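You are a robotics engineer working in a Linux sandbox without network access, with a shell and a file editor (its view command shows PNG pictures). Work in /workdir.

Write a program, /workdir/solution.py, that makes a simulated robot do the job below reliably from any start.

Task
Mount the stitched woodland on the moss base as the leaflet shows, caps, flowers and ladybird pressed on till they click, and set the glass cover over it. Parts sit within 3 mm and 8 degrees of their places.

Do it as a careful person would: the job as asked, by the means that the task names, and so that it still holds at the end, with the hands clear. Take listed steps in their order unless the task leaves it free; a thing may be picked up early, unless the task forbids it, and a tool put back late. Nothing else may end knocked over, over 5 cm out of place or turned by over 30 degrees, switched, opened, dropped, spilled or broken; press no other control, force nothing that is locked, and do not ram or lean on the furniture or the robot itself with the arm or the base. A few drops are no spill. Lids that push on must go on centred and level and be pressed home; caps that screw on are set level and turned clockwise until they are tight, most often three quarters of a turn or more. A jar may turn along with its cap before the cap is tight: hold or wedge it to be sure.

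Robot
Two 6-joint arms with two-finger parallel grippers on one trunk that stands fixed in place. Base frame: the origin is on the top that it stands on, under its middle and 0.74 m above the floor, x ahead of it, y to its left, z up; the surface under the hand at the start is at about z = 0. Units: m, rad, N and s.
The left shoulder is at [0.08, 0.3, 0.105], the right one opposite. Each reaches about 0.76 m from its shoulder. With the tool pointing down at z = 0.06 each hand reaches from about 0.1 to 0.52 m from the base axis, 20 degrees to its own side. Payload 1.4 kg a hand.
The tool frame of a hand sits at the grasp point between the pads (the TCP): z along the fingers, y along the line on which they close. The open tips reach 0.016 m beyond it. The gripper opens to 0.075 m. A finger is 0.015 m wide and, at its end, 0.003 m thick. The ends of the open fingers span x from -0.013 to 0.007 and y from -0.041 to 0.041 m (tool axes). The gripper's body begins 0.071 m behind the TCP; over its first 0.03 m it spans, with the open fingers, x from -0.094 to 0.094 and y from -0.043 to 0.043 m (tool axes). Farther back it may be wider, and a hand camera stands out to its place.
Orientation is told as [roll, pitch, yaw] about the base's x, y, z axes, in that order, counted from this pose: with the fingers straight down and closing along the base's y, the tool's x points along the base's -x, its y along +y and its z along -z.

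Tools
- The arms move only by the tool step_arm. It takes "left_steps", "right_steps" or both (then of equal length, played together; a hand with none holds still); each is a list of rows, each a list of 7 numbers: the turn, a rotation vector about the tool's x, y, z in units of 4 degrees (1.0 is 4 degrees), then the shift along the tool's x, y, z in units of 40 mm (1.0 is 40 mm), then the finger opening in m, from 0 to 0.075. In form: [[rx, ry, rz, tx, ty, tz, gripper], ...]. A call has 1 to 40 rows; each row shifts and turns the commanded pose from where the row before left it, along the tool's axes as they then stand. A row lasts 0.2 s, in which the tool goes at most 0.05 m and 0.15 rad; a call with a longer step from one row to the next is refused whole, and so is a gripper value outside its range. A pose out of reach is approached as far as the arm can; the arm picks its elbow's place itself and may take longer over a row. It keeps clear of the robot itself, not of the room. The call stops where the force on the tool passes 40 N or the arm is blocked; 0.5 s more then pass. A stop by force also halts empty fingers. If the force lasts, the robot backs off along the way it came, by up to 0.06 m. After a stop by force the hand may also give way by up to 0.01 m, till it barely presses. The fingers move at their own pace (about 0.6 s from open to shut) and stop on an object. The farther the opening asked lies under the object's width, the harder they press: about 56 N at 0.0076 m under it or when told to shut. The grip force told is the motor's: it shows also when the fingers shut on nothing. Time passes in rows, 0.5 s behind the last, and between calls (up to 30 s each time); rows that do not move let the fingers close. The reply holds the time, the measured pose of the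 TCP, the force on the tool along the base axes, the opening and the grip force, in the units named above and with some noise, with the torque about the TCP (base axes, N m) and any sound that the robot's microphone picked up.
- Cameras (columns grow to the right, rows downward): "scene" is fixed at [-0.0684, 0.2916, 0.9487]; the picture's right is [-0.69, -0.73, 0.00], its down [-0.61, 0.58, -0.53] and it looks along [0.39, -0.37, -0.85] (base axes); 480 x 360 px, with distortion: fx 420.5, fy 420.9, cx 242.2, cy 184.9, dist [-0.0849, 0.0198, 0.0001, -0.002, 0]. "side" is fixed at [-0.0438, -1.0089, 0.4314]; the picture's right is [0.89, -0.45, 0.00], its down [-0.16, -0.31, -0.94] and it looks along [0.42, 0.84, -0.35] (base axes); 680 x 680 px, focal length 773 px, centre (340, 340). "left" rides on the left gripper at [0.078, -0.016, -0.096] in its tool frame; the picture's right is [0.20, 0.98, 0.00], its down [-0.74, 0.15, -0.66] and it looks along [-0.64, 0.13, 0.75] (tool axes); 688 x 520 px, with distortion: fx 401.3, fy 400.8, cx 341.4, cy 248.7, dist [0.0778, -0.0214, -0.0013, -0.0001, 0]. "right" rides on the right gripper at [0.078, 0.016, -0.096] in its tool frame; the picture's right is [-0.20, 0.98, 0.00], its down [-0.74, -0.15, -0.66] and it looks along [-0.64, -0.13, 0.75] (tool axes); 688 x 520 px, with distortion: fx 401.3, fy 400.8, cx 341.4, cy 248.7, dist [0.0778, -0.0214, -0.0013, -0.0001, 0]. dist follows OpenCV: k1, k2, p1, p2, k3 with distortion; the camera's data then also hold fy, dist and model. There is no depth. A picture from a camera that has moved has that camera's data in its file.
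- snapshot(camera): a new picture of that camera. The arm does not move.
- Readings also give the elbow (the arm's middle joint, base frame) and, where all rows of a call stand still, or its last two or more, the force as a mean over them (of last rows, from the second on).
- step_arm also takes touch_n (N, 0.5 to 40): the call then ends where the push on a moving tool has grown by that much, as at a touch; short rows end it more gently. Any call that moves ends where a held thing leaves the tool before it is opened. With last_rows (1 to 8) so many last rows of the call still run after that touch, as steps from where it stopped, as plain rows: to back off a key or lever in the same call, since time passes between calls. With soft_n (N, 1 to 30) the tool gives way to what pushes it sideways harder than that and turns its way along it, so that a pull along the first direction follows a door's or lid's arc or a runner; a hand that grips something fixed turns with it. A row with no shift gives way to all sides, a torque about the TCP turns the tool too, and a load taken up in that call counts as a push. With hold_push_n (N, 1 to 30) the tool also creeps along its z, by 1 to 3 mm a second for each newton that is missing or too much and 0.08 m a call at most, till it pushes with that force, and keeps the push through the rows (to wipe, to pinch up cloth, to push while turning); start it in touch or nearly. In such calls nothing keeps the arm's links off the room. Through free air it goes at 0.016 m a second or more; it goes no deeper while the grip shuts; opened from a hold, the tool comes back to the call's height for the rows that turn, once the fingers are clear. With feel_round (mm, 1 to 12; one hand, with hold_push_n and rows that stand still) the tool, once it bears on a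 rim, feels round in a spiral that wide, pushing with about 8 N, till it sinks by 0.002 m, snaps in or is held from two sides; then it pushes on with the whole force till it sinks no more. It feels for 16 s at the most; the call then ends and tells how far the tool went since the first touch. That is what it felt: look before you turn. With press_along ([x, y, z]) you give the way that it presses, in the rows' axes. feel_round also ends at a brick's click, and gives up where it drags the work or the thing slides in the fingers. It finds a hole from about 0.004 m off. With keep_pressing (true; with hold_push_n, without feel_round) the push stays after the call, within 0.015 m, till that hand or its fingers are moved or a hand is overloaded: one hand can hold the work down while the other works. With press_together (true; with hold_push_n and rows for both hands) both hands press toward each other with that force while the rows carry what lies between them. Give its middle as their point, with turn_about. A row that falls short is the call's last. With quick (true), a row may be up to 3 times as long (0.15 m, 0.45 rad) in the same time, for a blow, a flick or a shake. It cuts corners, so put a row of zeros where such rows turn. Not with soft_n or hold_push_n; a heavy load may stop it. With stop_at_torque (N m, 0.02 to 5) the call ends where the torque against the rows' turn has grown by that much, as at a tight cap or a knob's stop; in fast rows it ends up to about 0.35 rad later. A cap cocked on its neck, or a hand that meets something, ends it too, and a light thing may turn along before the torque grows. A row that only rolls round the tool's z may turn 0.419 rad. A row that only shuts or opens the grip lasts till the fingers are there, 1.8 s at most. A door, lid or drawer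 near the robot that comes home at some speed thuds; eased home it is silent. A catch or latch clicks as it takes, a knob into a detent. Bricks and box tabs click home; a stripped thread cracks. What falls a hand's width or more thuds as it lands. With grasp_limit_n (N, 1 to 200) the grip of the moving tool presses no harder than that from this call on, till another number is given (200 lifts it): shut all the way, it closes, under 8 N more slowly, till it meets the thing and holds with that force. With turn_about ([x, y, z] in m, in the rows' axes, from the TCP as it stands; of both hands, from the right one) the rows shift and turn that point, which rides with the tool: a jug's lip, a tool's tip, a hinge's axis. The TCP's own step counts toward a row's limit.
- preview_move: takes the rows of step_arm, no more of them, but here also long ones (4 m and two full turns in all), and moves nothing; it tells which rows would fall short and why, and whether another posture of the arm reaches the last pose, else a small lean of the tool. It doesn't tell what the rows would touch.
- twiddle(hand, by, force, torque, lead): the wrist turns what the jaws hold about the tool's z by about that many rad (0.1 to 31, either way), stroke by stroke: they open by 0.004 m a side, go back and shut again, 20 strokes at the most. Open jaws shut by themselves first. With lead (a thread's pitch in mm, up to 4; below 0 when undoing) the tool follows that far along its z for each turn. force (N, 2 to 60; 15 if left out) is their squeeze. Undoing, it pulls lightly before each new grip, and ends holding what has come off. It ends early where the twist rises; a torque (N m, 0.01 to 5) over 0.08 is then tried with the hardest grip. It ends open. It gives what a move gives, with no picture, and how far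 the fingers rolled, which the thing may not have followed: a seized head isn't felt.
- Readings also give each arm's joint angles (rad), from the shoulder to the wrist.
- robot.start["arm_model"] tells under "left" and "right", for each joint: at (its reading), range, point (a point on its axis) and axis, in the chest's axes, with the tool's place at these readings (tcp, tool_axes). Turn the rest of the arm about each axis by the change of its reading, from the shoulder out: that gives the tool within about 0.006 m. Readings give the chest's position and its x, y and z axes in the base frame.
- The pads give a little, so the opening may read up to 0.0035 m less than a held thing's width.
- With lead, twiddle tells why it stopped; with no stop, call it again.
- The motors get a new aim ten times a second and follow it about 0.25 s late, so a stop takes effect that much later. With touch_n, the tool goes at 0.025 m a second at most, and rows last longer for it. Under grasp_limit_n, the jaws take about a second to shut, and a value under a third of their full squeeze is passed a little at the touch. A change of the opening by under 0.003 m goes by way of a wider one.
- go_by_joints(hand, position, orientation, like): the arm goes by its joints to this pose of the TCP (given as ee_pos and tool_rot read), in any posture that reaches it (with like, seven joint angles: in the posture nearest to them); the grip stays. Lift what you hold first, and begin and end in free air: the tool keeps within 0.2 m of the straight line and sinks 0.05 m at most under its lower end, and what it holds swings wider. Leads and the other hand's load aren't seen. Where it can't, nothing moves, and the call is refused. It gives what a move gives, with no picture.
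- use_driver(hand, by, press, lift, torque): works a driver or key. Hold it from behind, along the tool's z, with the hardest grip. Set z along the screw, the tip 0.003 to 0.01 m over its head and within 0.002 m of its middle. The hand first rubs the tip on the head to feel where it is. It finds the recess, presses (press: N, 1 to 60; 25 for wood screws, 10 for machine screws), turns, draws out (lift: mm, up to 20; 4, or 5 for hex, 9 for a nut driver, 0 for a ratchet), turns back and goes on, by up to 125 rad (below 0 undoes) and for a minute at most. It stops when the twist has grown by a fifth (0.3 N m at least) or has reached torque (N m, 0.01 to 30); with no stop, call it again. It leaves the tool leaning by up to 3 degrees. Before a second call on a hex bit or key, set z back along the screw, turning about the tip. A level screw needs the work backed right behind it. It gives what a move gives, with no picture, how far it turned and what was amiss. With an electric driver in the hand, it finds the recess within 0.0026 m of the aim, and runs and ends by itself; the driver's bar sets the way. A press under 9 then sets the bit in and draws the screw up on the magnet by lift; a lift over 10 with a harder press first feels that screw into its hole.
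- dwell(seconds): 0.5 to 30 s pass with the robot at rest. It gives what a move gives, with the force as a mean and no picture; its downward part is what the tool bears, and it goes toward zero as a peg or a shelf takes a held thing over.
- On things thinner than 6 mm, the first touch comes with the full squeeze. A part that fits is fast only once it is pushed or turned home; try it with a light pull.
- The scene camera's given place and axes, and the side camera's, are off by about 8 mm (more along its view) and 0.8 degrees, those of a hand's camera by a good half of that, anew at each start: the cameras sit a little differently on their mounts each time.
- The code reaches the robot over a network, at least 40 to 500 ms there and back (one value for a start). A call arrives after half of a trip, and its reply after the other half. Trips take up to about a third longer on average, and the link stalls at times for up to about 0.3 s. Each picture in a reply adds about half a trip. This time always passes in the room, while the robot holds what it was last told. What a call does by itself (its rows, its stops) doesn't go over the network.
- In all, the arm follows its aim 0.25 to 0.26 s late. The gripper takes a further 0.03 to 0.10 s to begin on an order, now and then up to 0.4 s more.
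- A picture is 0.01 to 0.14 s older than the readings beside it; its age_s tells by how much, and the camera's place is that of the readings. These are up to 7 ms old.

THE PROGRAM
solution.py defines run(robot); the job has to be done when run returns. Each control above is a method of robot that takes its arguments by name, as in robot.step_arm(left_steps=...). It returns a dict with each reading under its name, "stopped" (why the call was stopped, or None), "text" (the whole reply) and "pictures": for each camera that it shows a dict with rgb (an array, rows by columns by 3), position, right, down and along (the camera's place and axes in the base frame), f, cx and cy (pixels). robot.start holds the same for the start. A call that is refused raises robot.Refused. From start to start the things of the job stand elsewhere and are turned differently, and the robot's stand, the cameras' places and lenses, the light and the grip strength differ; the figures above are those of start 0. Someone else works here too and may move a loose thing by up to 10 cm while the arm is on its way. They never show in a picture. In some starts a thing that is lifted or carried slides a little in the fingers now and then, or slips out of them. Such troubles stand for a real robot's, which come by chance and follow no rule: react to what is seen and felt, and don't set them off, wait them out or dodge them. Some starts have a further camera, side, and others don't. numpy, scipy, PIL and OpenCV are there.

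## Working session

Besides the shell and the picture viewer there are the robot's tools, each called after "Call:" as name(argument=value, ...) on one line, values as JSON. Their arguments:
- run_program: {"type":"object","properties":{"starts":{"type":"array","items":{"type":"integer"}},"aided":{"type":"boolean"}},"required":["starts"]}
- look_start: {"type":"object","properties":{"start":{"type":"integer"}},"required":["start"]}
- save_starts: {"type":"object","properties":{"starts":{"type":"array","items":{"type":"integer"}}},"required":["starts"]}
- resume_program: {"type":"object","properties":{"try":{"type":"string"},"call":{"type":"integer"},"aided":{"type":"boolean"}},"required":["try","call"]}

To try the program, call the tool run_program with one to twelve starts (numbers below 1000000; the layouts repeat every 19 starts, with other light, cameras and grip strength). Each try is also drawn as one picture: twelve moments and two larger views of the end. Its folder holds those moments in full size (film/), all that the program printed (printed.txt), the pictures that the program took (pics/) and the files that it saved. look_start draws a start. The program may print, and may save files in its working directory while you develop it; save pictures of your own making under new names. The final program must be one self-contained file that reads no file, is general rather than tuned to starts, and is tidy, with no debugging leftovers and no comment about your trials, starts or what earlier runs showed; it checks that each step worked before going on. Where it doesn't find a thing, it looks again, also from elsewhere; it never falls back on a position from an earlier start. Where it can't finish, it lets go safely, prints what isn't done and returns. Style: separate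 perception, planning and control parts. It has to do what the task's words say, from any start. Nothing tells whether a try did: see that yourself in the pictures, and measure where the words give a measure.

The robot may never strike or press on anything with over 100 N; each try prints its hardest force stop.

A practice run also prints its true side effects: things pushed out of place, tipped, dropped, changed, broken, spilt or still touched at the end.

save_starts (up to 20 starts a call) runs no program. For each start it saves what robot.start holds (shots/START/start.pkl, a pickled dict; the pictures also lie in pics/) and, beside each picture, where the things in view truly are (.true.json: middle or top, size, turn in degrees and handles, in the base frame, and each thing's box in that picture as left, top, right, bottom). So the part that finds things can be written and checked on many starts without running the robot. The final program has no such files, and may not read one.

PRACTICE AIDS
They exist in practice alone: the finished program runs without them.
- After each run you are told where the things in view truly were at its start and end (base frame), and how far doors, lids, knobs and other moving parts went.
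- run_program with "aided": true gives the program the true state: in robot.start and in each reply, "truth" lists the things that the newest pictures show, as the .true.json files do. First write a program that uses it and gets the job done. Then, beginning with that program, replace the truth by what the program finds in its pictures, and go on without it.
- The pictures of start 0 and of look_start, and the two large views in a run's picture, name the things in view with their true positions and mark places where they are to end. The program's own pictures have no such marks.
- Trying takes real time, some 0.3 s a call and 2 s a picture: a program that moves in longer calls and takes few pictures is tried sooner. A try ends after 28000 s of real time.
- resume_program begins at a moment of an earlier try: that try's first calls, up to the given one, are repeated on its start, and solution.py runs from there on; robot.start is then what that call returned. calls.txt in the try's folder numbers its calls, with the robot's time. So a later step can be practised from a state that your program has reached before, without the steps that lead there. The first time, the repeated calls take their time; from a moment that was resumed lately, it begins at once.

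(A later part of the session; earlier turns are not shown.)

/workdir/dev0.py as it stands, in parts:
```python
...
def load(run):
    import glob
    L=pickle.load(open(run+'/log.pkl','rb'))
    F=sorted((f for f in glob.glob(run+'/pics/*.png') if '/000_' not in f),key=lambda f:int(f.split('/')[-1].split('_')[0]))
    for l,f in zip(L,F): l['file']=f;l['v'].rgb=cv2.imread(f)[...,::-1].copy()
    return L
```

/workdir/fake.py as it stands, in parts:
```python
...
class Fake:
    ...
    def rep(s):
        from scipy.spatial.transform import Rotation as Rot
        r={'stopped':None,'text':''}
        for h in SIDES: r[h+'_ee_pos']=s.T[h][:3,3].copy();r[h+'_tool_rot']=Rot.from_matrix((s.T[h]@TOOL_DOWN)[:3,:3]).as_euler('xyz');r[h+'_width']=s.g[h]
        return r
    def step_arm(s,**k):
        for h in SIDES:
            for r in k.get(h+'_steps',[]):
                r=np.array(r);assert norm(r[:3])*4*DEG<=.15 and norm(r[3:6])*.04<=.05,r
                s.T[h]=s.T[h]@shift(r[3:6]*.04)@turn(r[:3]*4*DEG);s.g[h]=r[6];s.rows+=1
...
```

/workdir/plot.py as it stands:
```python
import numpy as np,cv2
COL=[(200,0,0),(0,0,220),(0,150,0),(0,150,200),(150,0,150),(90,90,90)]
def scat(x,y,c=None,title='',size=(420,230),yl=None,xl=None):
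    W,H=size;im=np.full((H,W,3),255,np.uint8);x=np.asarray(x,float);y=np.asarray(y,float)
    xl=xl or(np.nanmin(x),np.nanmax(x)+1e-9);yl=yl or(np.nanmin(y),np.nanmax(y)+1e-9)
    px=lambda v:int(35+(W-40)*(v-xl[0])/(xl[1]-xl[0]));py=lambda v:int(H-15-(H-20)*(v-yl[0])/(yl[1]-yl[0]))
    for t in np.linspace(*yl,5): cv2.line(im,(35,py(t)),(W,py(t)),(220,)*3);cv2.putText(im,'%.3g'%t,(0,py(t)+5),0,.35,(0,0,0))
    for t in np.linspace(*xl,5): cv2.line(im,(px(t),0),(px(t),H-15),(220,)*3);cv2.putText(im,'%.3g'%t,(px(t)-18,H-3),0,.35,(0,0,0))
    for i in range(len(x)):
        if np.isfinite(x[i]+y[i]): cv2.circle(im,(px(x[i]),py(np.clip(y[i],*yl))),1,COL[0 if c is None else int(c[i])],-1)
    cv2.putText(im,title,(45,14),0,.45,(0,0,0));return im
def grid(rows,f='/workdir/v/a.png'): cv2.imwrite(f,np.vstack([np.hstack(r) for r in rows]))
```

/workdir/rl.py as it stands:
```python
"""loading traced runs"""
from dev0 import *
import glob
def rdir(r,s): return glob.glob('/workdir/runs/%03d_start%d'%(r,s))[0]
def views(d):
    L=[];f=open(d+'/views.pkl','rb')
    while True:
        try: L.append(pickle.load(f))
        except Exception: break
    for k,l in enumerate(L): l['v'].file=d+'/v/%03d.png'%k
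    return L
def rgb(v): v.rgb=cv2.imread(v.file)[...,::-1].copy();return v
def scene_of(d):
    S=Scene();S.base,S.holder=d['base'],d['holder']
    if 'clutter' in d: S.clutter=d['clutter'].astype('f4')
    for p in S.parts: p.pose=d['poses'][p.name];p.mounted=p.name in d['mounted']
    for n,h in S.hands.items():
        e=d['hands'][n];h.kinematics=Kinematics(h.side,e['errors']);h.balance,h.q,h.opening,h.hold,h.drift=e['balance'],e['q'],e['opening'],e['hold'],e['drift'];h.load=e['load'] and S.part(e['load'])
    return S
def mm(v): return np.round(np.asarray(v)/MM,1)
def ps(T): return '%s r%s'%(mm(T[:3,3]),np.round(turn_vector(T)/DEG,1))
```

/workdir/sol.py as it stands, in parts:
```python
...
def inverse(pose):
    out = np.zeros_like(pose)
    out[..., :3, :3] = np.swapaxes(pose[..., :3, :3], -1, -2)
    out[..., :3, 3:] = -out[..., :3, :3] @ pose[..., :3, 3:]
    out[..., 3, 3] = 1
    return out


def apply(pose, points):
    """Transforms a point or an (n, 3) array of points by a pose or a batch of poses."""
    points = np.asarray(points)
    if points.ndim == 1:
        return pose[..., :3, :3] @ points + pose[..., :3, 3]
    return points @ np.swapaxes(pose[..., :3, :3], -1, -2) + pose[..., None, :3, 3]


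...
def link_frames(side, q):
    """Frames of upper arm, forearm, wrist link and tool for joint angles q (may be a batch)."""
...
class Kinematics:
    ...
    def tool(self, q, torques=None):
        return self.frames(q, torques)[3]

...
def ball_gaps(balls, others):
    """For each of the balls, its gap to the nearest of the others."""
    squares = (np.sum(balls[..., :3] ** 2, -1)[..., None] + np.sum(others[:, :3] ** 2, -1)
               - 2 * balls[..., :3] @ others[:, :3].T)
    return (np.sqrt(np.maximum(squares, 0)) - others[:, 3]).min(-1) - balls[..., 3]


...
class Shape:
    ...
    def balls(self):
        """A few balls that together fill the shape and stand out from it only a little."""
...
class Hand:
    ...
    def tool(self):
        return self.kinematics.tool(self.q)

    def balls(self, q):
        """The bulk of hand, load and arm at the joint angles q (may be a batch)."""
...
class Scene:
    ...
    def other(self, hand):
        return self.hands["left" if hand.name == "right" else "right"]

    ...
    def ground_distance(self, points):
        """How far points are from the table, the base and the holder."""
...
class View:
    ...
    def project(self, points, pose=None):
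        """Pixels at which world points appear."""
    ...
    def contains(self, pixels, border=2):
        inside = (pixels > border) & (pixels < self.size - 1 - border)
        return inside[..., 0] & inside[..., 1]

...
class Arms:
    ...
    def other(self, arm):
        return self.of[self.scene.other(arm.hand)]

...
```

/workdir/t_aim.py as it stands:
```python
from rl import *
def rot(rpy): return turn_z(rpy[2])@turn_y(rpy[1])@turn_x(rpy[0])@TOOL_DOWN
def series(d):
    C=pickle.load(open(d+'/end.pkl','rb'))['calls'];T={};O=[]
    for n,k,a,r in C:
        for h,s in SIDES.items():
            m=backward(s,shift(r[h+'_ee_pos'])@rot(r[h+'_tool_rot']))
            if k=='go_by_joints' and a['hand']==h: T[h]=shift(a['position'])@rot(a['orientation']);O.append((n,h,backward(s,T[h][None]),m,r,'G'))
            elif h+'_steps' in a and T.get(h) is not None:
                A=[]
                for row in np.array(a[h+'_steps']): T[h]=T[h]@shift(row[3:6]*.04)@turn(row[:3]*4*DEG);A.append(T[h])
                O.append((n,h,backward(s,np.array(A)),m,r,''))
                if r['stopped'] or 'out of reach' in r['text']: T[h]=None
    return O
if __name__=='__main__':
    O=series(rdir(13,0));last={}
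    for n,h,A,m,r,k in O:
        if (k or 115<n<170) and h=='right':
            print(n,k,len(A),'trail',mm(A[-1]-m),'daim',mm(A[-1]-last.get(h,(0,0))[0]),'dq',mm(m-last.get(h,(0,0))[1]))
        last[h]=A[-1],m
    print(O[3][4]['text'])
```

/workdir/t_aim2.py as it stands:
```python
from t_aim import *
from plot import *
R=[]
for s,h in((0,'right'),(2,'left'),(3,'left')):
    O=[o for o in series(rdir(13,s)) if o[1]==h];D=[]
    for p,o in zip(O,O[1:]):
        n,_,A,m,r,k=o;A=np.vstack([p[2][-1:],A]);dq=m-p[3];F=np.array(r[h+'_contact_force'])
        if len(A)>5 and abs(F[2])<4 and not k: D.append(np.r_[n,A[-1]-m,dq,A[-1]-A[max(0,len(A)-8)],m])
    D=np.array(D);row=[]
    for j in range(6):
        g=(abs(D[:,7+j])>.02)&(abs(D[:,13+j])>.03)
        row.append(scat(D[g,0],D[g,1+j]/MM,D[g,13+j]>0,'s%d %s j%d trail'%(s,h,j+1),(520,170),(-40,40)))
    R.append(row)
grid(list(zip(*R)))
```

View /workdir/v/a.png

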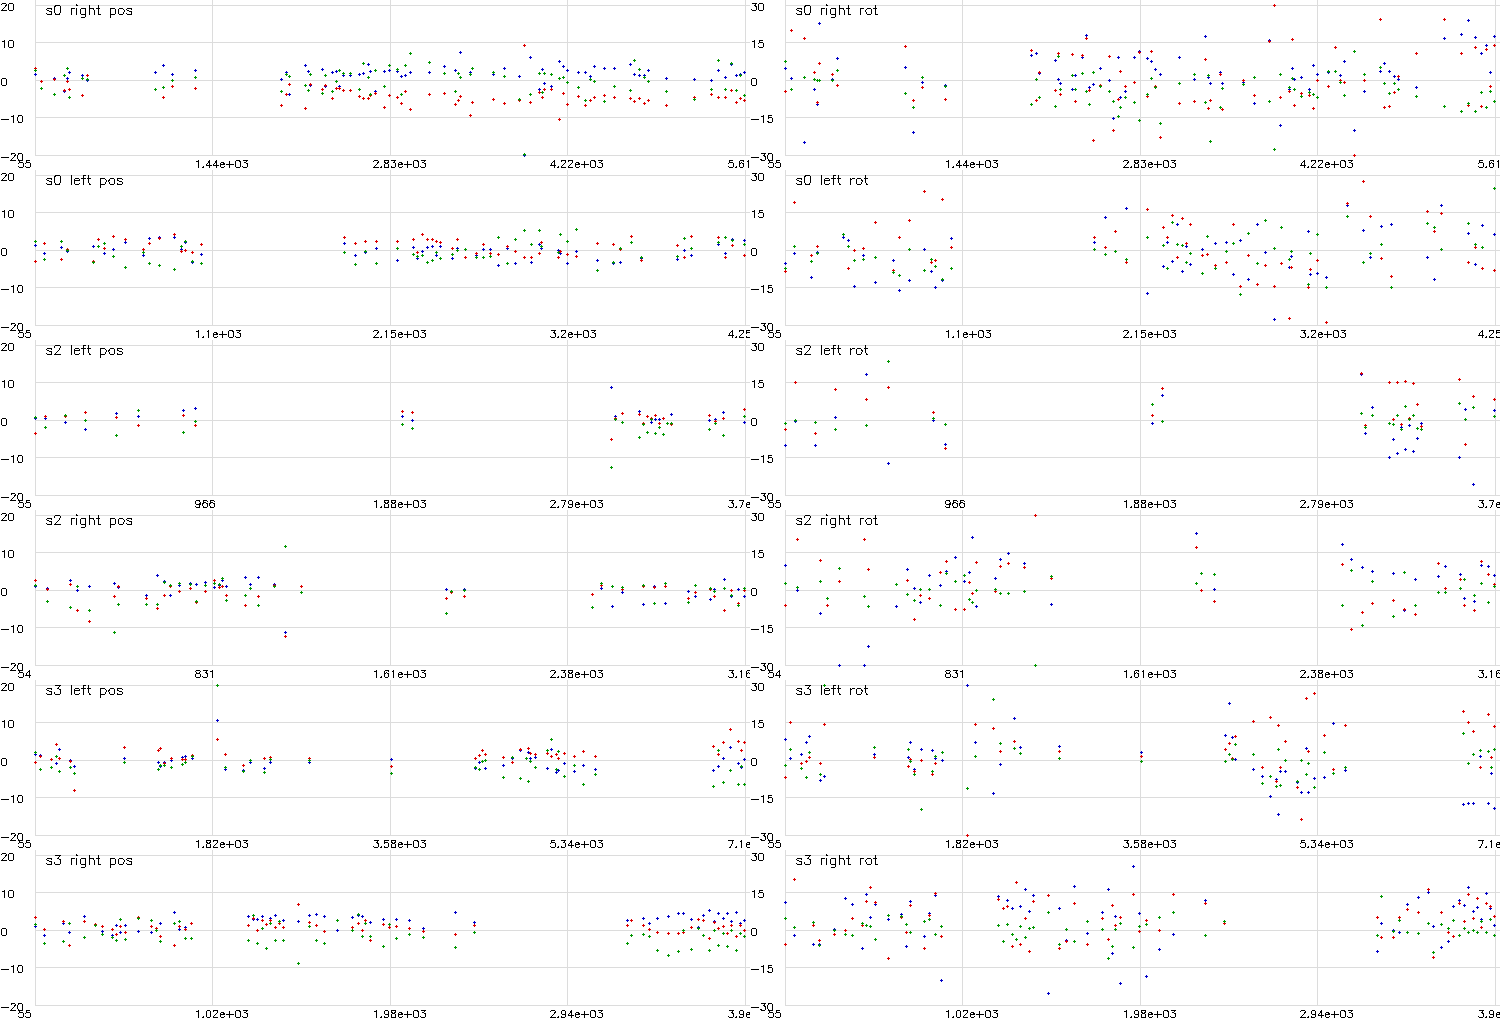

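```bash
cd /workdir && sed -i 's/def series(d):/def series(d,f=lambda r:r):/; s/for row in np.array(a\[h+._steps.\]):/for row in f(np.array(a[h+"_steps"])):/' t_aim.py && cat > t_aim5.py <<'E'
from t_aim import *
FORTH=Arm.TRAIL_FORTH;BACK=Arm.TRAIL_BACK
U=np.r_[[4*DEG]*3,[.04]*3,1]
H=dict(none=lambda r:r,r2=lambda r:r.round(2),r3=lambda r:r.round(3),m4=lambda r:(r*U).round(4)/U,m3=lambda r:(r*U).round(3)/U)
for t in(1e-4,3e-4,5e-4,1e-3): H['dead%g'%t]=lambda r,t=t:r*((norm(r[:,3:6],axis=1)*.04>t)|(norm(r[:,:3],axis=1)*4*DEG>t*10))[:,None]
for name,f in H.items():
    E=[]
    for s in(0,2,3):
        OO=series(rdir(13,s),f)
        for h in SIDES:
            O=[o for o in OO if o[1]==h]
            for p,o in zip(O,O[1:]):
                n,_,A,m,r,k=o;A=np.vstack([p[2][-1:],A]);d=A[-1]-A[max(0,len(A)-9)]
                if len(A)>14 and not k: E.append(np.where(abs(d)>.03,A[-1]-m-np.where(d>0,FORTH,BACK),np.nan))
    print(name,mm(np.nanmedian(abs(np.array(E)),0)))
E
python3 t_aim5.py; grep -h '!!' runs/013_start*/trace.txt | cut -c20-260 | sed 's/[0-9.-]\+/N/g' | sort | uniq -c | sort -rn | head -20
python3 - <<'E'
import pickle,re,collections
c=collections.Counter()
for s in(0,2,3):
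  for n,k,a,r in pickle.load(open('/workdir/runs/013_start%d/end.pkl'%s,'rb'))['calls']:
    for l in r['text'].splitlines(): c[re.sub(r'[0-9.-]+','N',l)]+=1
for k,v in c.most_common(): print(v,k)
E
```

```text
none [4.6 7.1 6.1 6.8 6.2 5.3]
r2 [11.  14.9 18.1 18.3 10.4 12.2]
r3 [5.6 7.8 8.1 7.  6.5 6.2]
m4 [2.7 6.2 4.6 6.8 4.9 3.4]
m3 [34.1 32.  42.1 60.7 18.5 34.3]
dead0.0001 [4.6 7.1 6.1 6.8 6.2 5.3]
dead0.0003 [5.3 7.2 7.1 8.2 6.9 5.9]
dead0.0005 [ 7.5 11.6  9.1 10.1  7.6  7.7]
dead0.001 [25.5 14.  11.  16.6 11.5  9. ]
      2  !! step_arm None right joints allow a turn about the tool's z of: [N, N] | heard: thud
      2  !! step_arm None left joints allow a turn about the tool's z of: [N, N] | heard: thud
      2  !! step_arm None left hand out of reach, approached as far as the arm can: row N (row N: the arm would meet the other arm; short by N m and N rad) | left joints allow a turn about the tool's z of: [N, N]
      1  !! step_arm None right hand out of reach, approached as far as the arm can: row N (row N: joint N at its end (N is at the shoulder); short by N m and N rad) | right joints allow a turn about the tool's z of: [N, N]
      1  !! step_arm None left joints allow a turn about the tool's z of: [N, N] | heard: thud, thud
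3917 clock: N
3917 left_ee_pos: [N, N, N]
3917 left_tool_rot: [N, N, N]
3917 left_contact_force: [N, N, N]
3917 left_moment: [N, N, N]
3917 left_width: N
3917 left_grasp_force: N
3917 left_joint angles: [N, N, N, N, N, N, N]
3917 left_elbow: [N, N, N]
3917 right_ee_pos: [N, N, N]
3917 right_tool_rot: [N, N, N]
3917 right_contact_force: [N, N, N]
3917 right_moment: [N, N, N]
3917 right_width: N
3917 right_grasp_force: N
3917 right_joint angles: [N, N, N, N, N, N, N]
3917 right_elbow: [N, N, N]
3917 chest position: [N, N, N]
3917 chest axes: [[N, N, N], [N, N, N], [N, N, N]]
2414 left joints allow a turn about the tool's z of: [N, N]
1494 right joints allow a turn about the tool's z of: [N, N]
848 left_mean force: [N, N, N]
848 right_mean force: [N, N, N]
6 the right forearm leant on something, up to N N
4 heard: thud
2 left hand out of reach, approached as far as the arm can: row N (row N: the arm would meet the other arm; short by N m and N rad)
1 heard: thud, thud
1 right hand out of reach, approached as far as the arm can: row N (row N: joint N at its end (N is at the shoulder); short by N m and N rad)
```

```bash
cd /workdir && sed -i 's/def series(d,f=lambda r:r):/U=np.r_[[4*DEG]*3,[.04]*3,1]\ndef series(d,f=lambda r:(r*U).round(4)\/U):/' t_aim.py && python3 t_aim2.py; python3 - <<'E'
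import pickle,re,collections
for s in(0,2,3):
  for n,k,a,r in pickle.load(open('/workdir/runs/013_start%d/end.pkl'%s,'rb'))['calls']:
    for l in r['text'].splitlines():
        if 'leant' in l or 'meet' in l or 'thud' in l: print(s,n,list(a),l,r['right_joint angles'],r['left_joint angles'])
E
```

```text
0 1095 ['right_steps'] the right forearm leant on something, up to 29 N [-0.572, 0.222, 0.0, 2.124, 1.297, 0.614, 1.805] [0.871, 0.916, 0.0, 0.696, 1.306, 1.054, 1.944]
0 1096 ['right_steps'] the right forearm leant on something, up to 26 N [-0.565, 0.225, 0.0, 2.129, 1.285, 0.59, 1.85] [0.871, 0.916, 0.0, 0.696, 1.306, 1.052, 1.944]
0 1099 ['left_steps'] the right forearm leant on something, up to 25 N [-0.565, 0.225, 0.0, 2.129, 1.283, 0.59, 1.85] [0.873, 0.916, 0.0, 0.696, 1.304, 1.054, 1.944]
0 1100 ['right_steps'] the right forearm leant on something, up to 25 N [0.005, -0.511, 0.0, 1.77, 1.103, 0.826, 0.812] [0.873, 0.915, 0.0, 0.705, 1.3, 1.054, 1.944]
0 1148 ['left_steps'] heard: thud, thud [1.349, 0.058, 0.0, 2.108, 0.6, 1.377, -0.368] [-0.801, -0.305, 0.0, 1.36, 1.293, 1.564, 0.002]
0 1325 ['left_steps'] heard: thud [0.974, 0.653, 0.0, 1.084, 0.489, 1.719, 0.155] [-0.178, -0.375, 0.0, 1.843, 1.143, 0.984, -1.744]
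2 1122 ['right_steps'] heard: thud [-0.789, -0.311, 0.0, 1.349, 1.3, 1.581, 0.009] [0.803, 0.497, 0.0, 1.414, 0.108, 1.063, -0.497]
3 99 ['left_steps'] the right forearm leant on something, up to 4 N [-0.457, -0.771, 0.0, 1.932, 1.449, 1.513, 0.208] [1.524, 0.44, 0.0, 0.866, 1.408, 1.456, 1.499]
3 101 ['right_steps'] the right forearm leant on something, up to 4 N [0.527, 0.414, 0.0, 1.513, 1.447, 0.326, 1.604] [1.527, 0.449, 0.0, 0.864, 1.396, 1.461, 1.543]
3 370 ['left_steps'] left hand out of reach, approached as far as the arm can: row 7 (row 7: the arm would meet the other arm; short by 0.013 m and 0.035 rad) [0.337, 0.258, 0.0, 2.166, 0.295, 0.567, 0.712] [1.162, 0.415, 0.0, 1.632, 1.084, 1.847, -1.377]
3 605 ['left_steps'] heard: thud [0.885, -0.141, 0.0, 1.71, 0.82, 0.979, -1.981] [0.457, -0.389, 0.0, 1.836, 0.918, 0.724, -0.312]
3 1191 ['left_steps'] left hand out of reach, approached as far as the arm can: row 8 (row 8: the arm would meet the other arm; short by 0.007 m and 0.017 rad) [0.447, 0.571, 0.0, 1.412, 1.194, 0.586, -0.869] [0.74, 0.326, 0.0, 1.592, 1.168, 1.653, 1.569]
3 1399 ['right_steps'] heard: thud [-0.815, -0.309, 0.0, 1.349, 1.302, 1.56, -0.016] [0.278, 0.089, 0.0, 1.653, 0.864, 1.04, 1.548]
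```

View /workdir/v/a.png

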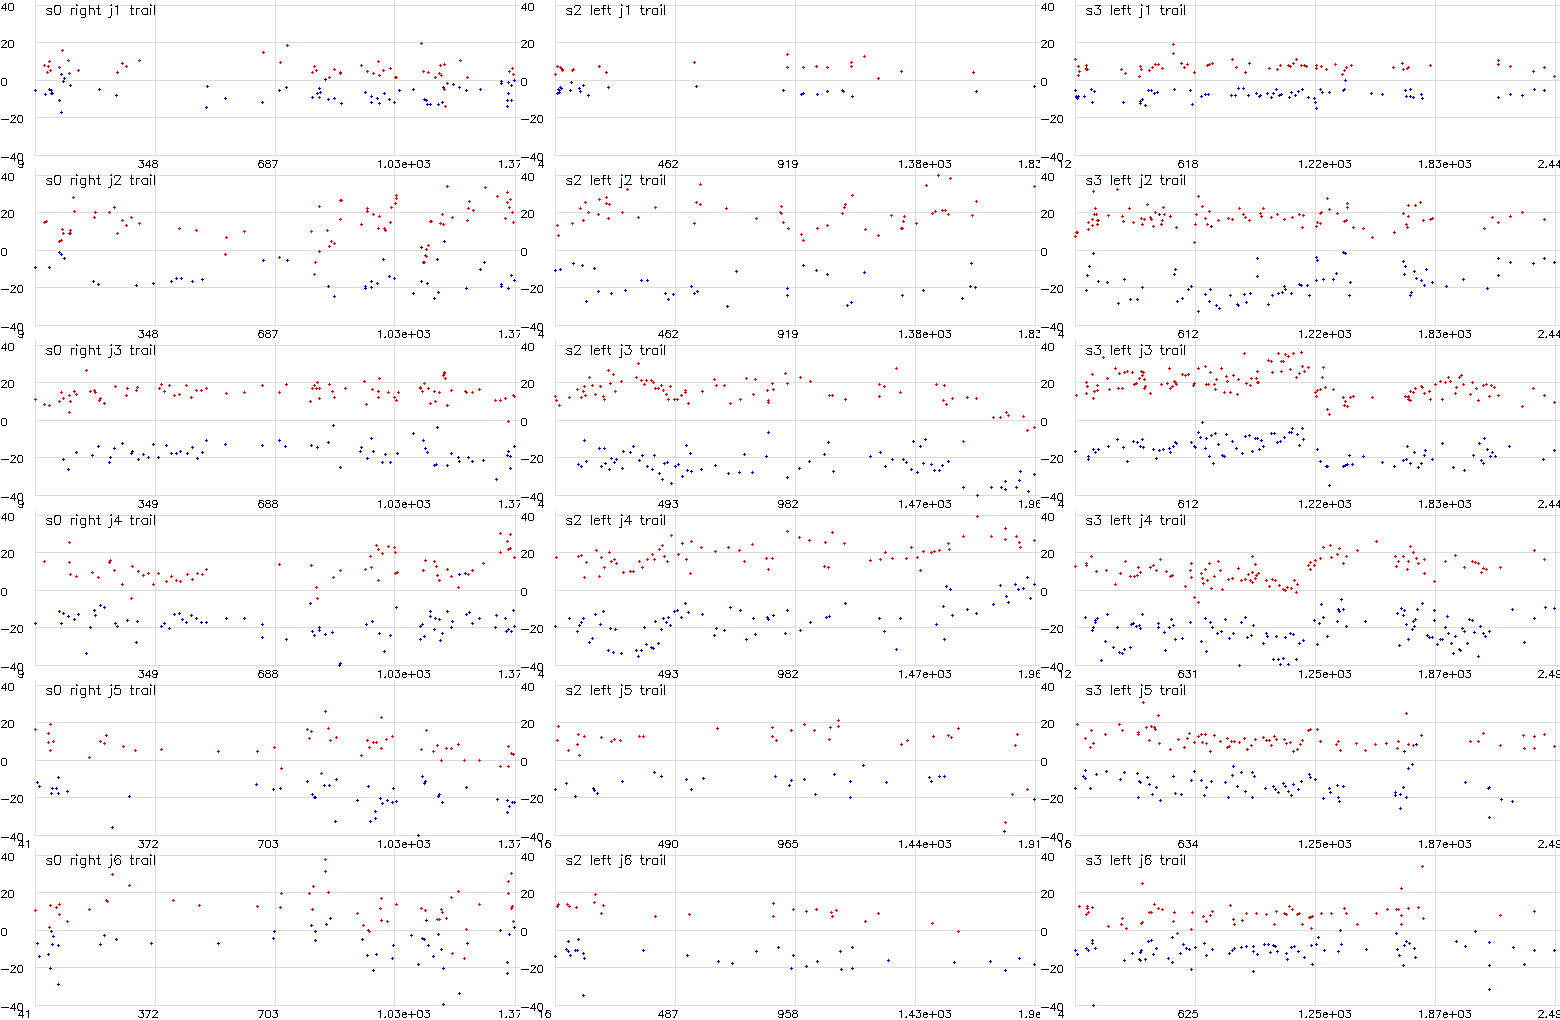

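```bash
cd /workdir && python3 - <<'E'
s=open('t_aim5.py').read()
a=s.index('H=dict');b=s.index('for name')
s=s[:a]+'''from scipy.spatial.transform import Rotation as Rot
def mk(g):
    def f(r):
        r=r*U;r[:,3:6]=r[:,3:6].round(4);r[:,:3]=g(r[:,:3]);return r/U
    return f
H=dict(none=mk(lambda v:v),d3=mk(lambda v:v.round(3)),d4=mk(lambda v:v.round(4)),deg2=mk(lambda v:(v/DEG).round(2)*DEG),
 eul4=mk(lambda v:Rot.from_euler('xyz',Rot.from_rotvec(v).as_euler('xyz').round(4)).as_rotvec()))
'''+s[b:]
s=s.replace("mm(np.nanmedian(abs(np.array(E)),0))","mm(np.nanmean(np.minimum(abs(np.array(E)),.03),0))")
open('t_aim5.py','w').write(s)
E
python3 t_aim5.py; sed -n '/^ *9[0-9] /p;/^ *10[0-2] /p' runs/013_start3/trace.txt | cut -c1-150; awk '$1>=1088 && $1<=1100' runs/013_start0/trace.txt | cut -c1-150; grep missing runs/013*/trace.txt
```

```text
none [3.4 7.  5.4 7.8 5.3 4.8]
d3 [13.4 14.7 16.3 19.  16.6 14.5]
d4 [3.6 7.3 5.6 8.2 5.8 5.3]
deg2 [2.9 6.8 4.2 7.5 5.  4.4]
eul4 [3.6 7.4 5.6 8.2 5.4 5.1]
  90  183.5     8    travel right [-0.8  -0.3   1.35  1.3   0.    0.  ] miss [-6.2  4.   2.6]
  90  183.5    18   > seek ['inner acorn', 'outer acorn', 'snail']
  91  202.4    25    travel right [-0.47 -0.76  1.93  1.46  0.06  0.21] miss [-0.4 -1.7  2.1]
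  92  202.4    25    look right #40
  93  208.3    25    travel left [0.33 0.16 1.3  1.26 0.08 1.56] miss [-4.7 -1.8 -3.1]
  94  208.3    25    look left #41
  95  217.2    26    travel left [-1.37  0.38  1.27  0.58 -0.02 -0.9 ] miss [ 1.1 -0.3  7.1]
  96  217.2    26    look left #42
  97  221.9    27    travel left [-1.38 -0.57  1.86  1.4  -0.44 -1.07] miss [-1.  -2.   3.1]
  98  221.9    27    look left #43
  99  227.1    27    travel left [-1.53  0.45  0.87  1.37 -0.11 -1.55] miss [ 2.6 11.1  4.4]
 100  227.1    27    look left #44
 101  233.3    28    travel right [0.53 0.42 1.51 1.44 1.26 1.61] miss [-0.8 -2.9 -1.5]
 102  233.3    28    look right #45
1089 2050.3   144    settle left miss [-0.4 -0.2 -2.2]
1090 2051.3   144    = F[ 0.3 -1.8  0.3] w8.5
1091 2053.4   145   glide left miss [ 0.1  0.3 -2.2] F[ 0.3  0.5 -2.1] w8.5 
1092 2053.4   145   look left #330
1092 2053.4   145   measure_load left 0.66 hold-grip [ 0.9  0.  -1.5] r[-0.3  0.8 -0.2]
1092 2053.4   145  plan tall stem cost 1.0 left 9/52/29 
1092 2053.4   145  > mount ('left', 'tall stem')
1092 2053.4   145   > carry_over left
1094 2067.8   145    travel left [-0.87  0.92  0.71  1.3  -0.52 -1.95] miss [-1.  -1.9  5.1]
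1094 2067.8   145   > post_observer 
1096 2078.0   145    travel right [-0.59  0.32  2.22  1.37  0.99  1.83] miss [ 27.4 -10.7  23.3]
1097 2078.0   145   look left #331
1097 2078.0   145   anchored left False drift@base [0. 0. 0.] r[0. 0. 0.]
1098 2078.0   145   look right #332
1098 2078.0   145   anchored right False drift@base [0. 0. 0.] r[0. 0. 0.]
1098 2078.0   145   X mount BaseMoved the moss base is not where it was
1098 2078.0   145  > recover the moss base is not where it was
1098 2078.0   145  plan tall stem cost 1.0 left 9/52/29 
1098 2078.0   145  > mount ('left', 'tall stem')
1098 2078.0   145   > carry_over left
1099 2080.4   145    travel left [-0.87  0.92  0.71  1.3  -0.52 -1.95] miss [ 1.1 -1.1  4.3]
1099 2080.4   145   > post_observer 
runs/013_start0/trace.txt: 116  292.8    43  missing ['tall stalk', 'cover']
runs/013_start2/trace.txt: 116  312.1    58  missing ['snail', 'short stalk', 'medium stalk', 'cover']
runs/013_start3/trace.txt: 114  258.0    40  missing []
```

```bash
cd /workdir && python3 - <<'E'
from rl import *
def qq(j,s): return np.array([-s*j[0],j[1],j[3],j[4],s*(j[5]-np.pi/2),-s*j[6]])
for s,n in((3,99),(3,370),(3,1191)):
    E=pickle.load(open(rdir(13,s)+'/end.pkl','rb'));S=scene_of(E['state']);r=[c for c in E['calls'] if c[0]==n][0][3]
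    B={}
    for h,H in S.hands.items(): H.load=None;H.q=qq(r[h+'_joint angles'],H.side);H.opening=r[h+'_width'];B[h]=H.balls(H.q);print(h,H.q,mm(H.tool[:3,3]))
    G=cdist(B['left'][:,:3],B['right'][:,:3])-B['left'][:,3:]-B['right'][:,3]
    for k in np.argsort(G,None)[:3]:
        i,j=np.unravel_index(k,G.shape);print(i,j,G.shape,mm(G[i,j]),mm(B['left'][i]),mm(B['right'][j]))
E
awk '$1>=366 && $1<=371 || $1>=1189 && $1<=1191' runs/013_start3/trace.txt | cut -c1-150; python3 - <<'E'
import cv2,numpy as np
cv2.imwrite('/workdir/v/a.png',np.hstack([cv2.imread('/workdir/runs/013_start3/v/%03d.png'%k) for k in (43,44)]))
E
```

```text
left [-1.524  0.44   0.866  1.408 -0.115 -1.499] [  30.5 -140.7  237.2]
right [-0.457 -0.771  1.932  1.449  0.058  0.208] [ 183.6 -336.2  223.6]
62 67 (75, 75) 57.7 [ -50.2 -114.1  346.1   24. ] [ -92.1 -234.1  358.6   46. ]
74 70 (75, 75) 59.9 [  86.6 -148.8  425.6   48. ] [  14.6 -284.   411.3   46. ]
74 71 (75, 75) 62.2 [  86.6 -148.8  425.6   48. ] [  50.2 -300.6  428.8   46. ]
left [-1.162  0.415  1.632  1.084  0.276  1.377] [292.   15.4  64.3]
right [0.337 0.258 2.166 0.295 1.004 0.712] [307.1 -40.2  76.9]
74 62 (75, 75) -9.6 [ 245.  -104.3  215.    48. ] [ 232.7 -124.5  157.2   24. ]
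12 0 (75, 75) 18.8 [281.9 -10.6  84.4   7.5] [301.4 -26.6  72.2   1.7]
9 0 (75, 75) 20.0 [287.8  -3.7  73.6   5. ] [301.4 -26.6  72.2   1.7]
left [-0.74   0.326  1.592  1.168  0.082 -1.569] [313.9  45.6  81.2]
right [ 0.447  0.571  1.412  1.194  0.985 -0.869] [345.  -19.3  88.6]
74 53 (75, 75) 5.2 [384.6  15.1 261.4  48. ] [379.1 -22.8 201.4  18. ]
74 52 (75, 75) 16.3 [384.6  15.1 261.4  48. ] [397.6 -22.6 189.4  18. ]
74 20 (75, 75) 17.4 [384.6  15.1 261.4  48. ] [389.2  -6.6 184.1  15. ]
 368  649.0    70   settle left miss [-1.2  0.1  0.3]
 369  652.2    70   glide left miss [-0.3 -2.1  3.8] F[-0.6 -0.6  1.9] w17.8 
 370  654.1    70   !! step_arm None left hand out of reach, approached as far as the arm can: row 7 (row 7: the arm would meet the other arm; short b
 370  654.1    70   X mount Trouble the left hand fell short of its aim
 370  654.1    70  > recover the left hand fell short of its aim
 370  654.1    70  plan outer acorn cost 1.4 left 19/21/-10 pick 
 370  654.1    70  > pick ('left', 'outer acorn', '[295.8 455.2   7.3] r[ 2.7  2.9 -5.2]')
1189 1881.9   167   settle left miss [-1.1  0.3 -1.1]
1190 1883.8   167   glide left miss [0.6 1.6 3.5] F[ 3.5 -1.8  1.1] w11.5 
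1191 1886.0   168   !! step_arm None left hand out of reach, approached as far as the arm can: row 8 (row 8: the arm would meet the other arm; short b
1191 1886.0   168   X mount Trouble the left hand fell short of its aim
1191 1886.0   168  > recover the left hand fell short of its aim
1191 1886.0   168  plan medium stalk cost 0.5 left 13/49/-6 
1191 1886.0   168  > mount ('left', 'medium stalk')
1191 1886.0   168   > carry_over left
```

View /workdir/v/a.png

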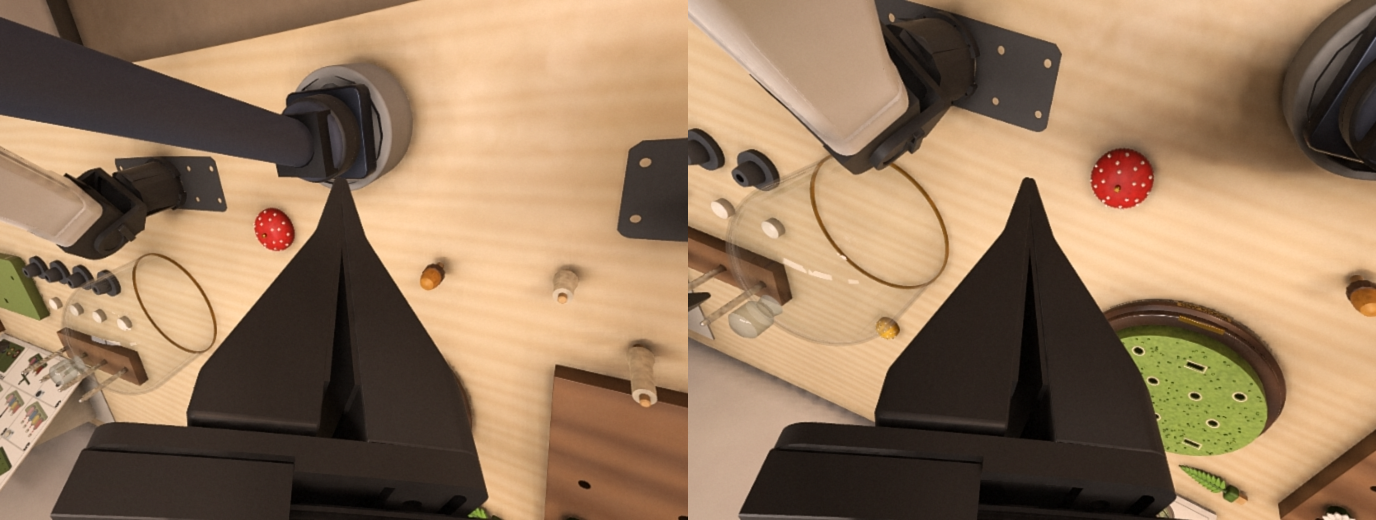

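```bash
cd /workdir && python3 - <<'E'
from rl import *
E=pickle.load(open(rdir(13,3)+'/end.pkl','rb'))
for c in E['calls']:
    if 95<=c[0]<=103: r=c[3];print(c[0],*[r[h+k] for h in SIDES for k in('_contact_force','_moment','_joint angles')])
E
ls runs/013_start3/film; python3 - <<'E'
import cv2,numpy as np,glob
F=sorted(glob.glob('/workdir/runs/013_start3/film/*'));I=[cv2.imread(f) for f in F];print([i.shape for i in I])
cv2.imwrite('/workdir/v/a.png',np.hstack([cv2.resize(I[k],None,fx=1.6,fy=1.6) for k in (1,4)]))
E
```

```text
95 [1.2, 0.3, 2.3] [0.05, 0.05, -0.06] [1.374, 0.386, 0.0, 1.248, 0.599, 1.557, 0.906] [0.4, -3.2, 1.6] [-0.07, 0.01, 0.03] [-0.466, -0.771, 0.0, 1.93, 1.449, 1.513, 0.208]
97 [0.2, -1.5, 1.5] [-0.07, -0.04, -0.02] [1.4, -0.583, 0.0, 1.857, 1.377, 1.147, 1.079] [-0.3, -1.8, 0.7] [-0.08, -0.03, 0.01] [-0.466, -0.771, 0.0, 1.932, 1.449, 1.513, 0.208]
99 [2.5, 8.2, -3.0] [-0.44, 0.13, -0.35] [1.524, 0.44, 0.0, 0.866, 1.408, 1.456, 1.499] [-0.2, -0.1, 0.8] [-0.04, 0.02, 0.06] [-0.457, -0.771, 0.0, 1.932, 1.449, 1.513, 0.208]
101 [0.9, 3.9, -4.2] [0.07, -0.01, -0.05] [1.527, 0.449, 0.0, 0.864, 1.396, 1.461, 1.543] [-4.1, -1.9, -1.2] [-0.05, -0.06, 0.06] [0.527, 0.414, 0.0, 1.513, 1.447, 0.326, 1.604]
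103 [0.5, 0.9, 1.4] [0.12, 0.01, -0.06] [1.449, 0.162, 0.0, 1.513, 0.648, 1.379, 1.648] [-2.9, -2.6, -0.7] [-0.07, -0.03, 0.05] [0.529, 0.414, 0.0, 1.513, 1.447, 0.326, 1.604]
00_0s.png
01_81s.png
02_157s.png
03_353s.png
04_681s.png
05_941s.png
06_1290s.png
07_1586s.png
08_2163s.png
09_2961s.png
10_3282s.png
11_3826s.png
[(400, 640, 3), (400, 640, 3), (400, 640, 3), (400, 640, 3), (400, 640, 3), (400, 640, 3), (400, 640, 3), (400, 640, 3), (400, 640, 3), (400, 640, 3), (400, 640, 3), (400, 640, 3)]
```

View /workdir/v/a.png

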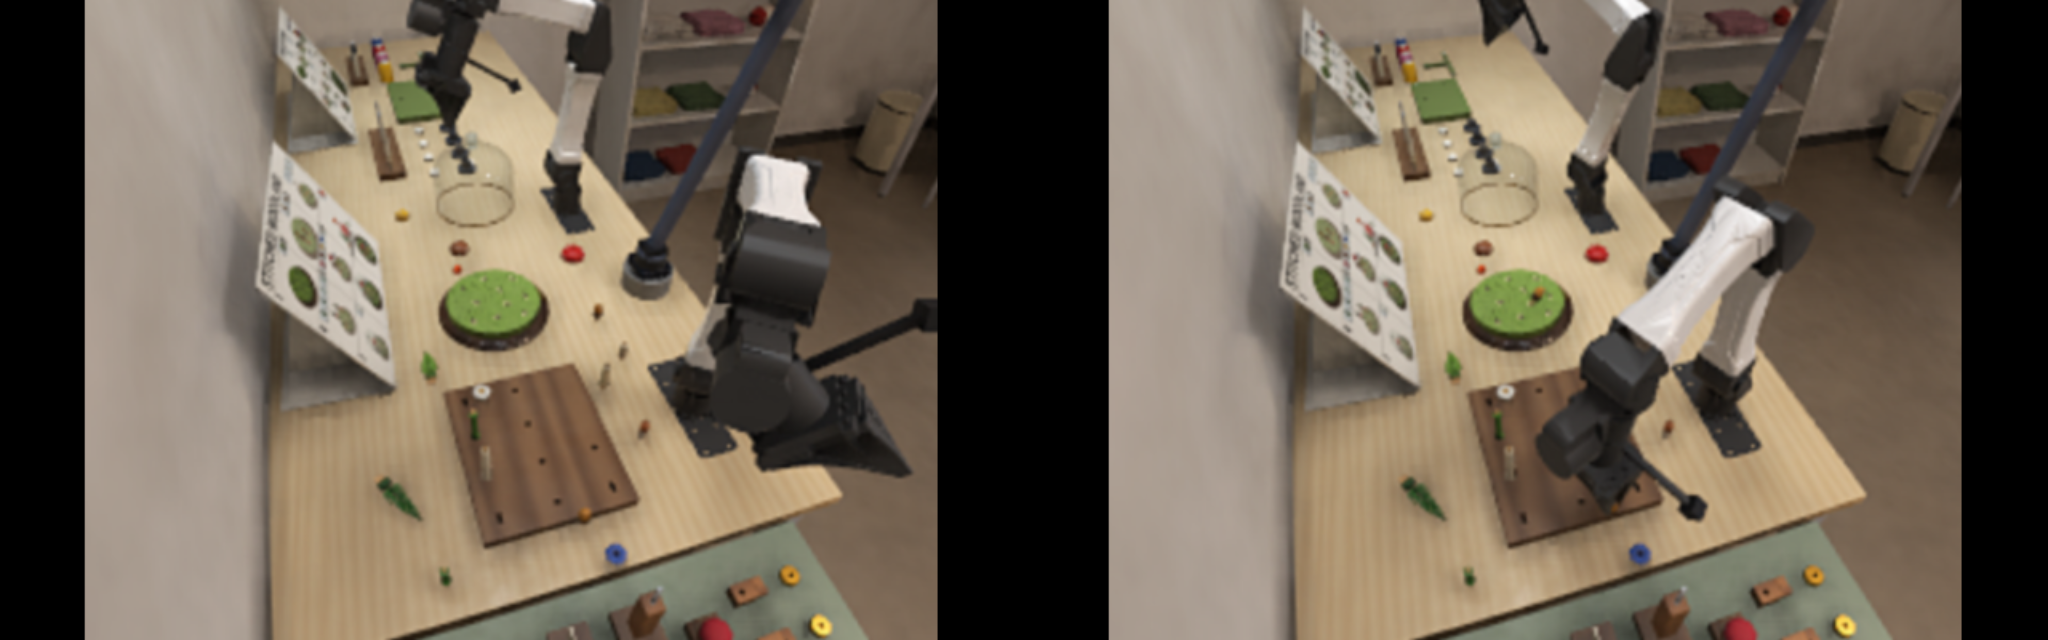

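```bash
cd /workdir && cat > t_b.py <<'E'
from rl import *
def over(l):
    v=rgb(l['v']);S=scene_of(l['state']);H=S.other(S.hands[v.hand]);im=v.rgb[...,::-1].copy()
    for b in H.balls(H.q):
        d=apply(inverse(v.pose),b[:3])[2]
        if d>.02: cv2.circle(im,tuple(map(int,v.project(b[:3]))),int(b[3]*400/d),(0,255,0),1)
    return im
if __name__=='__main__':
  L=views(rdir(13,3));S=scene_of(L[44]['state'])
  print([(h.q,mm(h.kinematics.offsets)) for h in S.hands.values()],L[44]['v'].eye)
  sc=[]
  for k,l in enumerate(L):
    if k>44:
        v=l['v'];o='left' if v.hand=='right' else 'right';f=link_frames(SIDES[o],l['state']['hands'][o]['q'])
        if v.contains(v.project(np.array([f[1][:3,3],f[2][:3,3]])),10).any(): sc.append(k)
  print(sc)
  cv2.imwrite('v/a.png',np.hstack([over(L[k]) for k in (43,44)]))
E
python3 t_b.py
```

```text
[(array([-1.52 ,  0.443,  0.859,  1.413, -0.115, -1.5  ]), array([17.4,  5.9, 11.6, 40.4, 25. , -0.9])), (array([-0.473, -0.77 ,  1.927,  1.445,  0.057,  0.201]), array([ 22.9,   6.9,   8.5, -53.9,  14.2,  30. ]))] [-0.032 -0.118  0.332]
[157, 163, 165, 167, 169, 171, 173, 188, 190, 191, 192, 193, 195, 196, 197, 436, 438, 440, 442, 444, 446, 448, 450, 452, 459, 461, 463, 465, 467, 469, 471, 473, 475, 477, 479, 481, 483, 485, 487, 489, 491, 493, 495, 497, 499, 501, 503, 505, 507, 509, 511, 513, 515, 517, 519, 521, 523, 525, 527, 529, 531, 533, 545, 582, 584, 586, 588, 590, 711, 725]
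```

View /workdir/v/a.png

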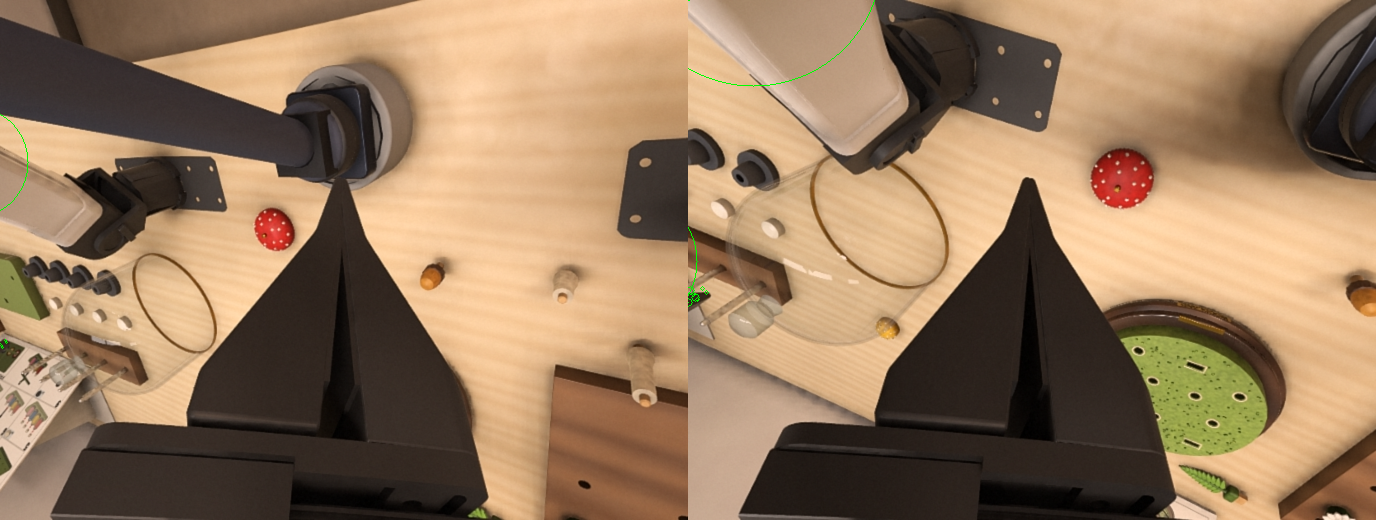

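```bash
cd /workdir && python3 - <<'E'
from rl import *
from t_b import over
for s in(0,2,3):
    L=views(rdir(13,s));R=[]
    for k,l in enumerate(L[40:],40):
        S=scene_of(l['state']) if k==40 else S
        for n,H in S.hands.items(): H.q=l['state']['hands'][n]['q']
        for H in S.hands.values():
            O=S.other(H);B=O.balls(O.q)
            for y in(.07,-.07):
                p=apply(H.tool,np.array([[.086,y,-.107]]));g=min(ball_gaps(np.c_[p,0],B)[0],S.ground_distance(p)[0])
                R.append((round(g/MM),H.name,y))
    print(s,sorted(set(R))[:12])
L=views(rdir(13,3))
cv2.imwrite('v/a.png',np.vstack([np.hstack([over(L[k]) for k in ks]) for ks in((157,190),(545,711))]))
E
```

```text
0 [(-7, 'right', 0.07), (-6, 'right', 0.07), (-1, 'right', 0.07), (0, 'right', 0.07), (5, 'right', 0.07), (6, 'right', 0.07), (7, 'right', 0.07), (10, 'left', 0.07), (11, 'left', 0.07), (13, 'left', 0.07), (13, 'right', 0.07), (14, 'right', 0.07)]
2 [(5, 'right', 0.07), (9, 'left', 0.07), (10, 'left', 0.07), (10, 'right', 0.07), (11, 'left', 0.07), (11, 'right', 0.07), (13, 'left', 0.07), (14, 'right', 0.07), (15, 'right', 0.07), (16, 'left', 0.07), (16, 'right', 0.07), (17, 'left', 0.07)]
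3 [(-13, 'left', 0.07), (-11, 'left', 0.07), (-10, 'left', 0.07), (-9, 'left', 0.07), (-8, 'left', 0.07), (-7, 'left', 0.07), (-6, 'left', 0.07), (-5, 'left', 0.07), (-5, 'right', 0.07), (-4, 'left', 0.07), (-3, 'left', 0.07), (-2, 'left', 0.07)]
```

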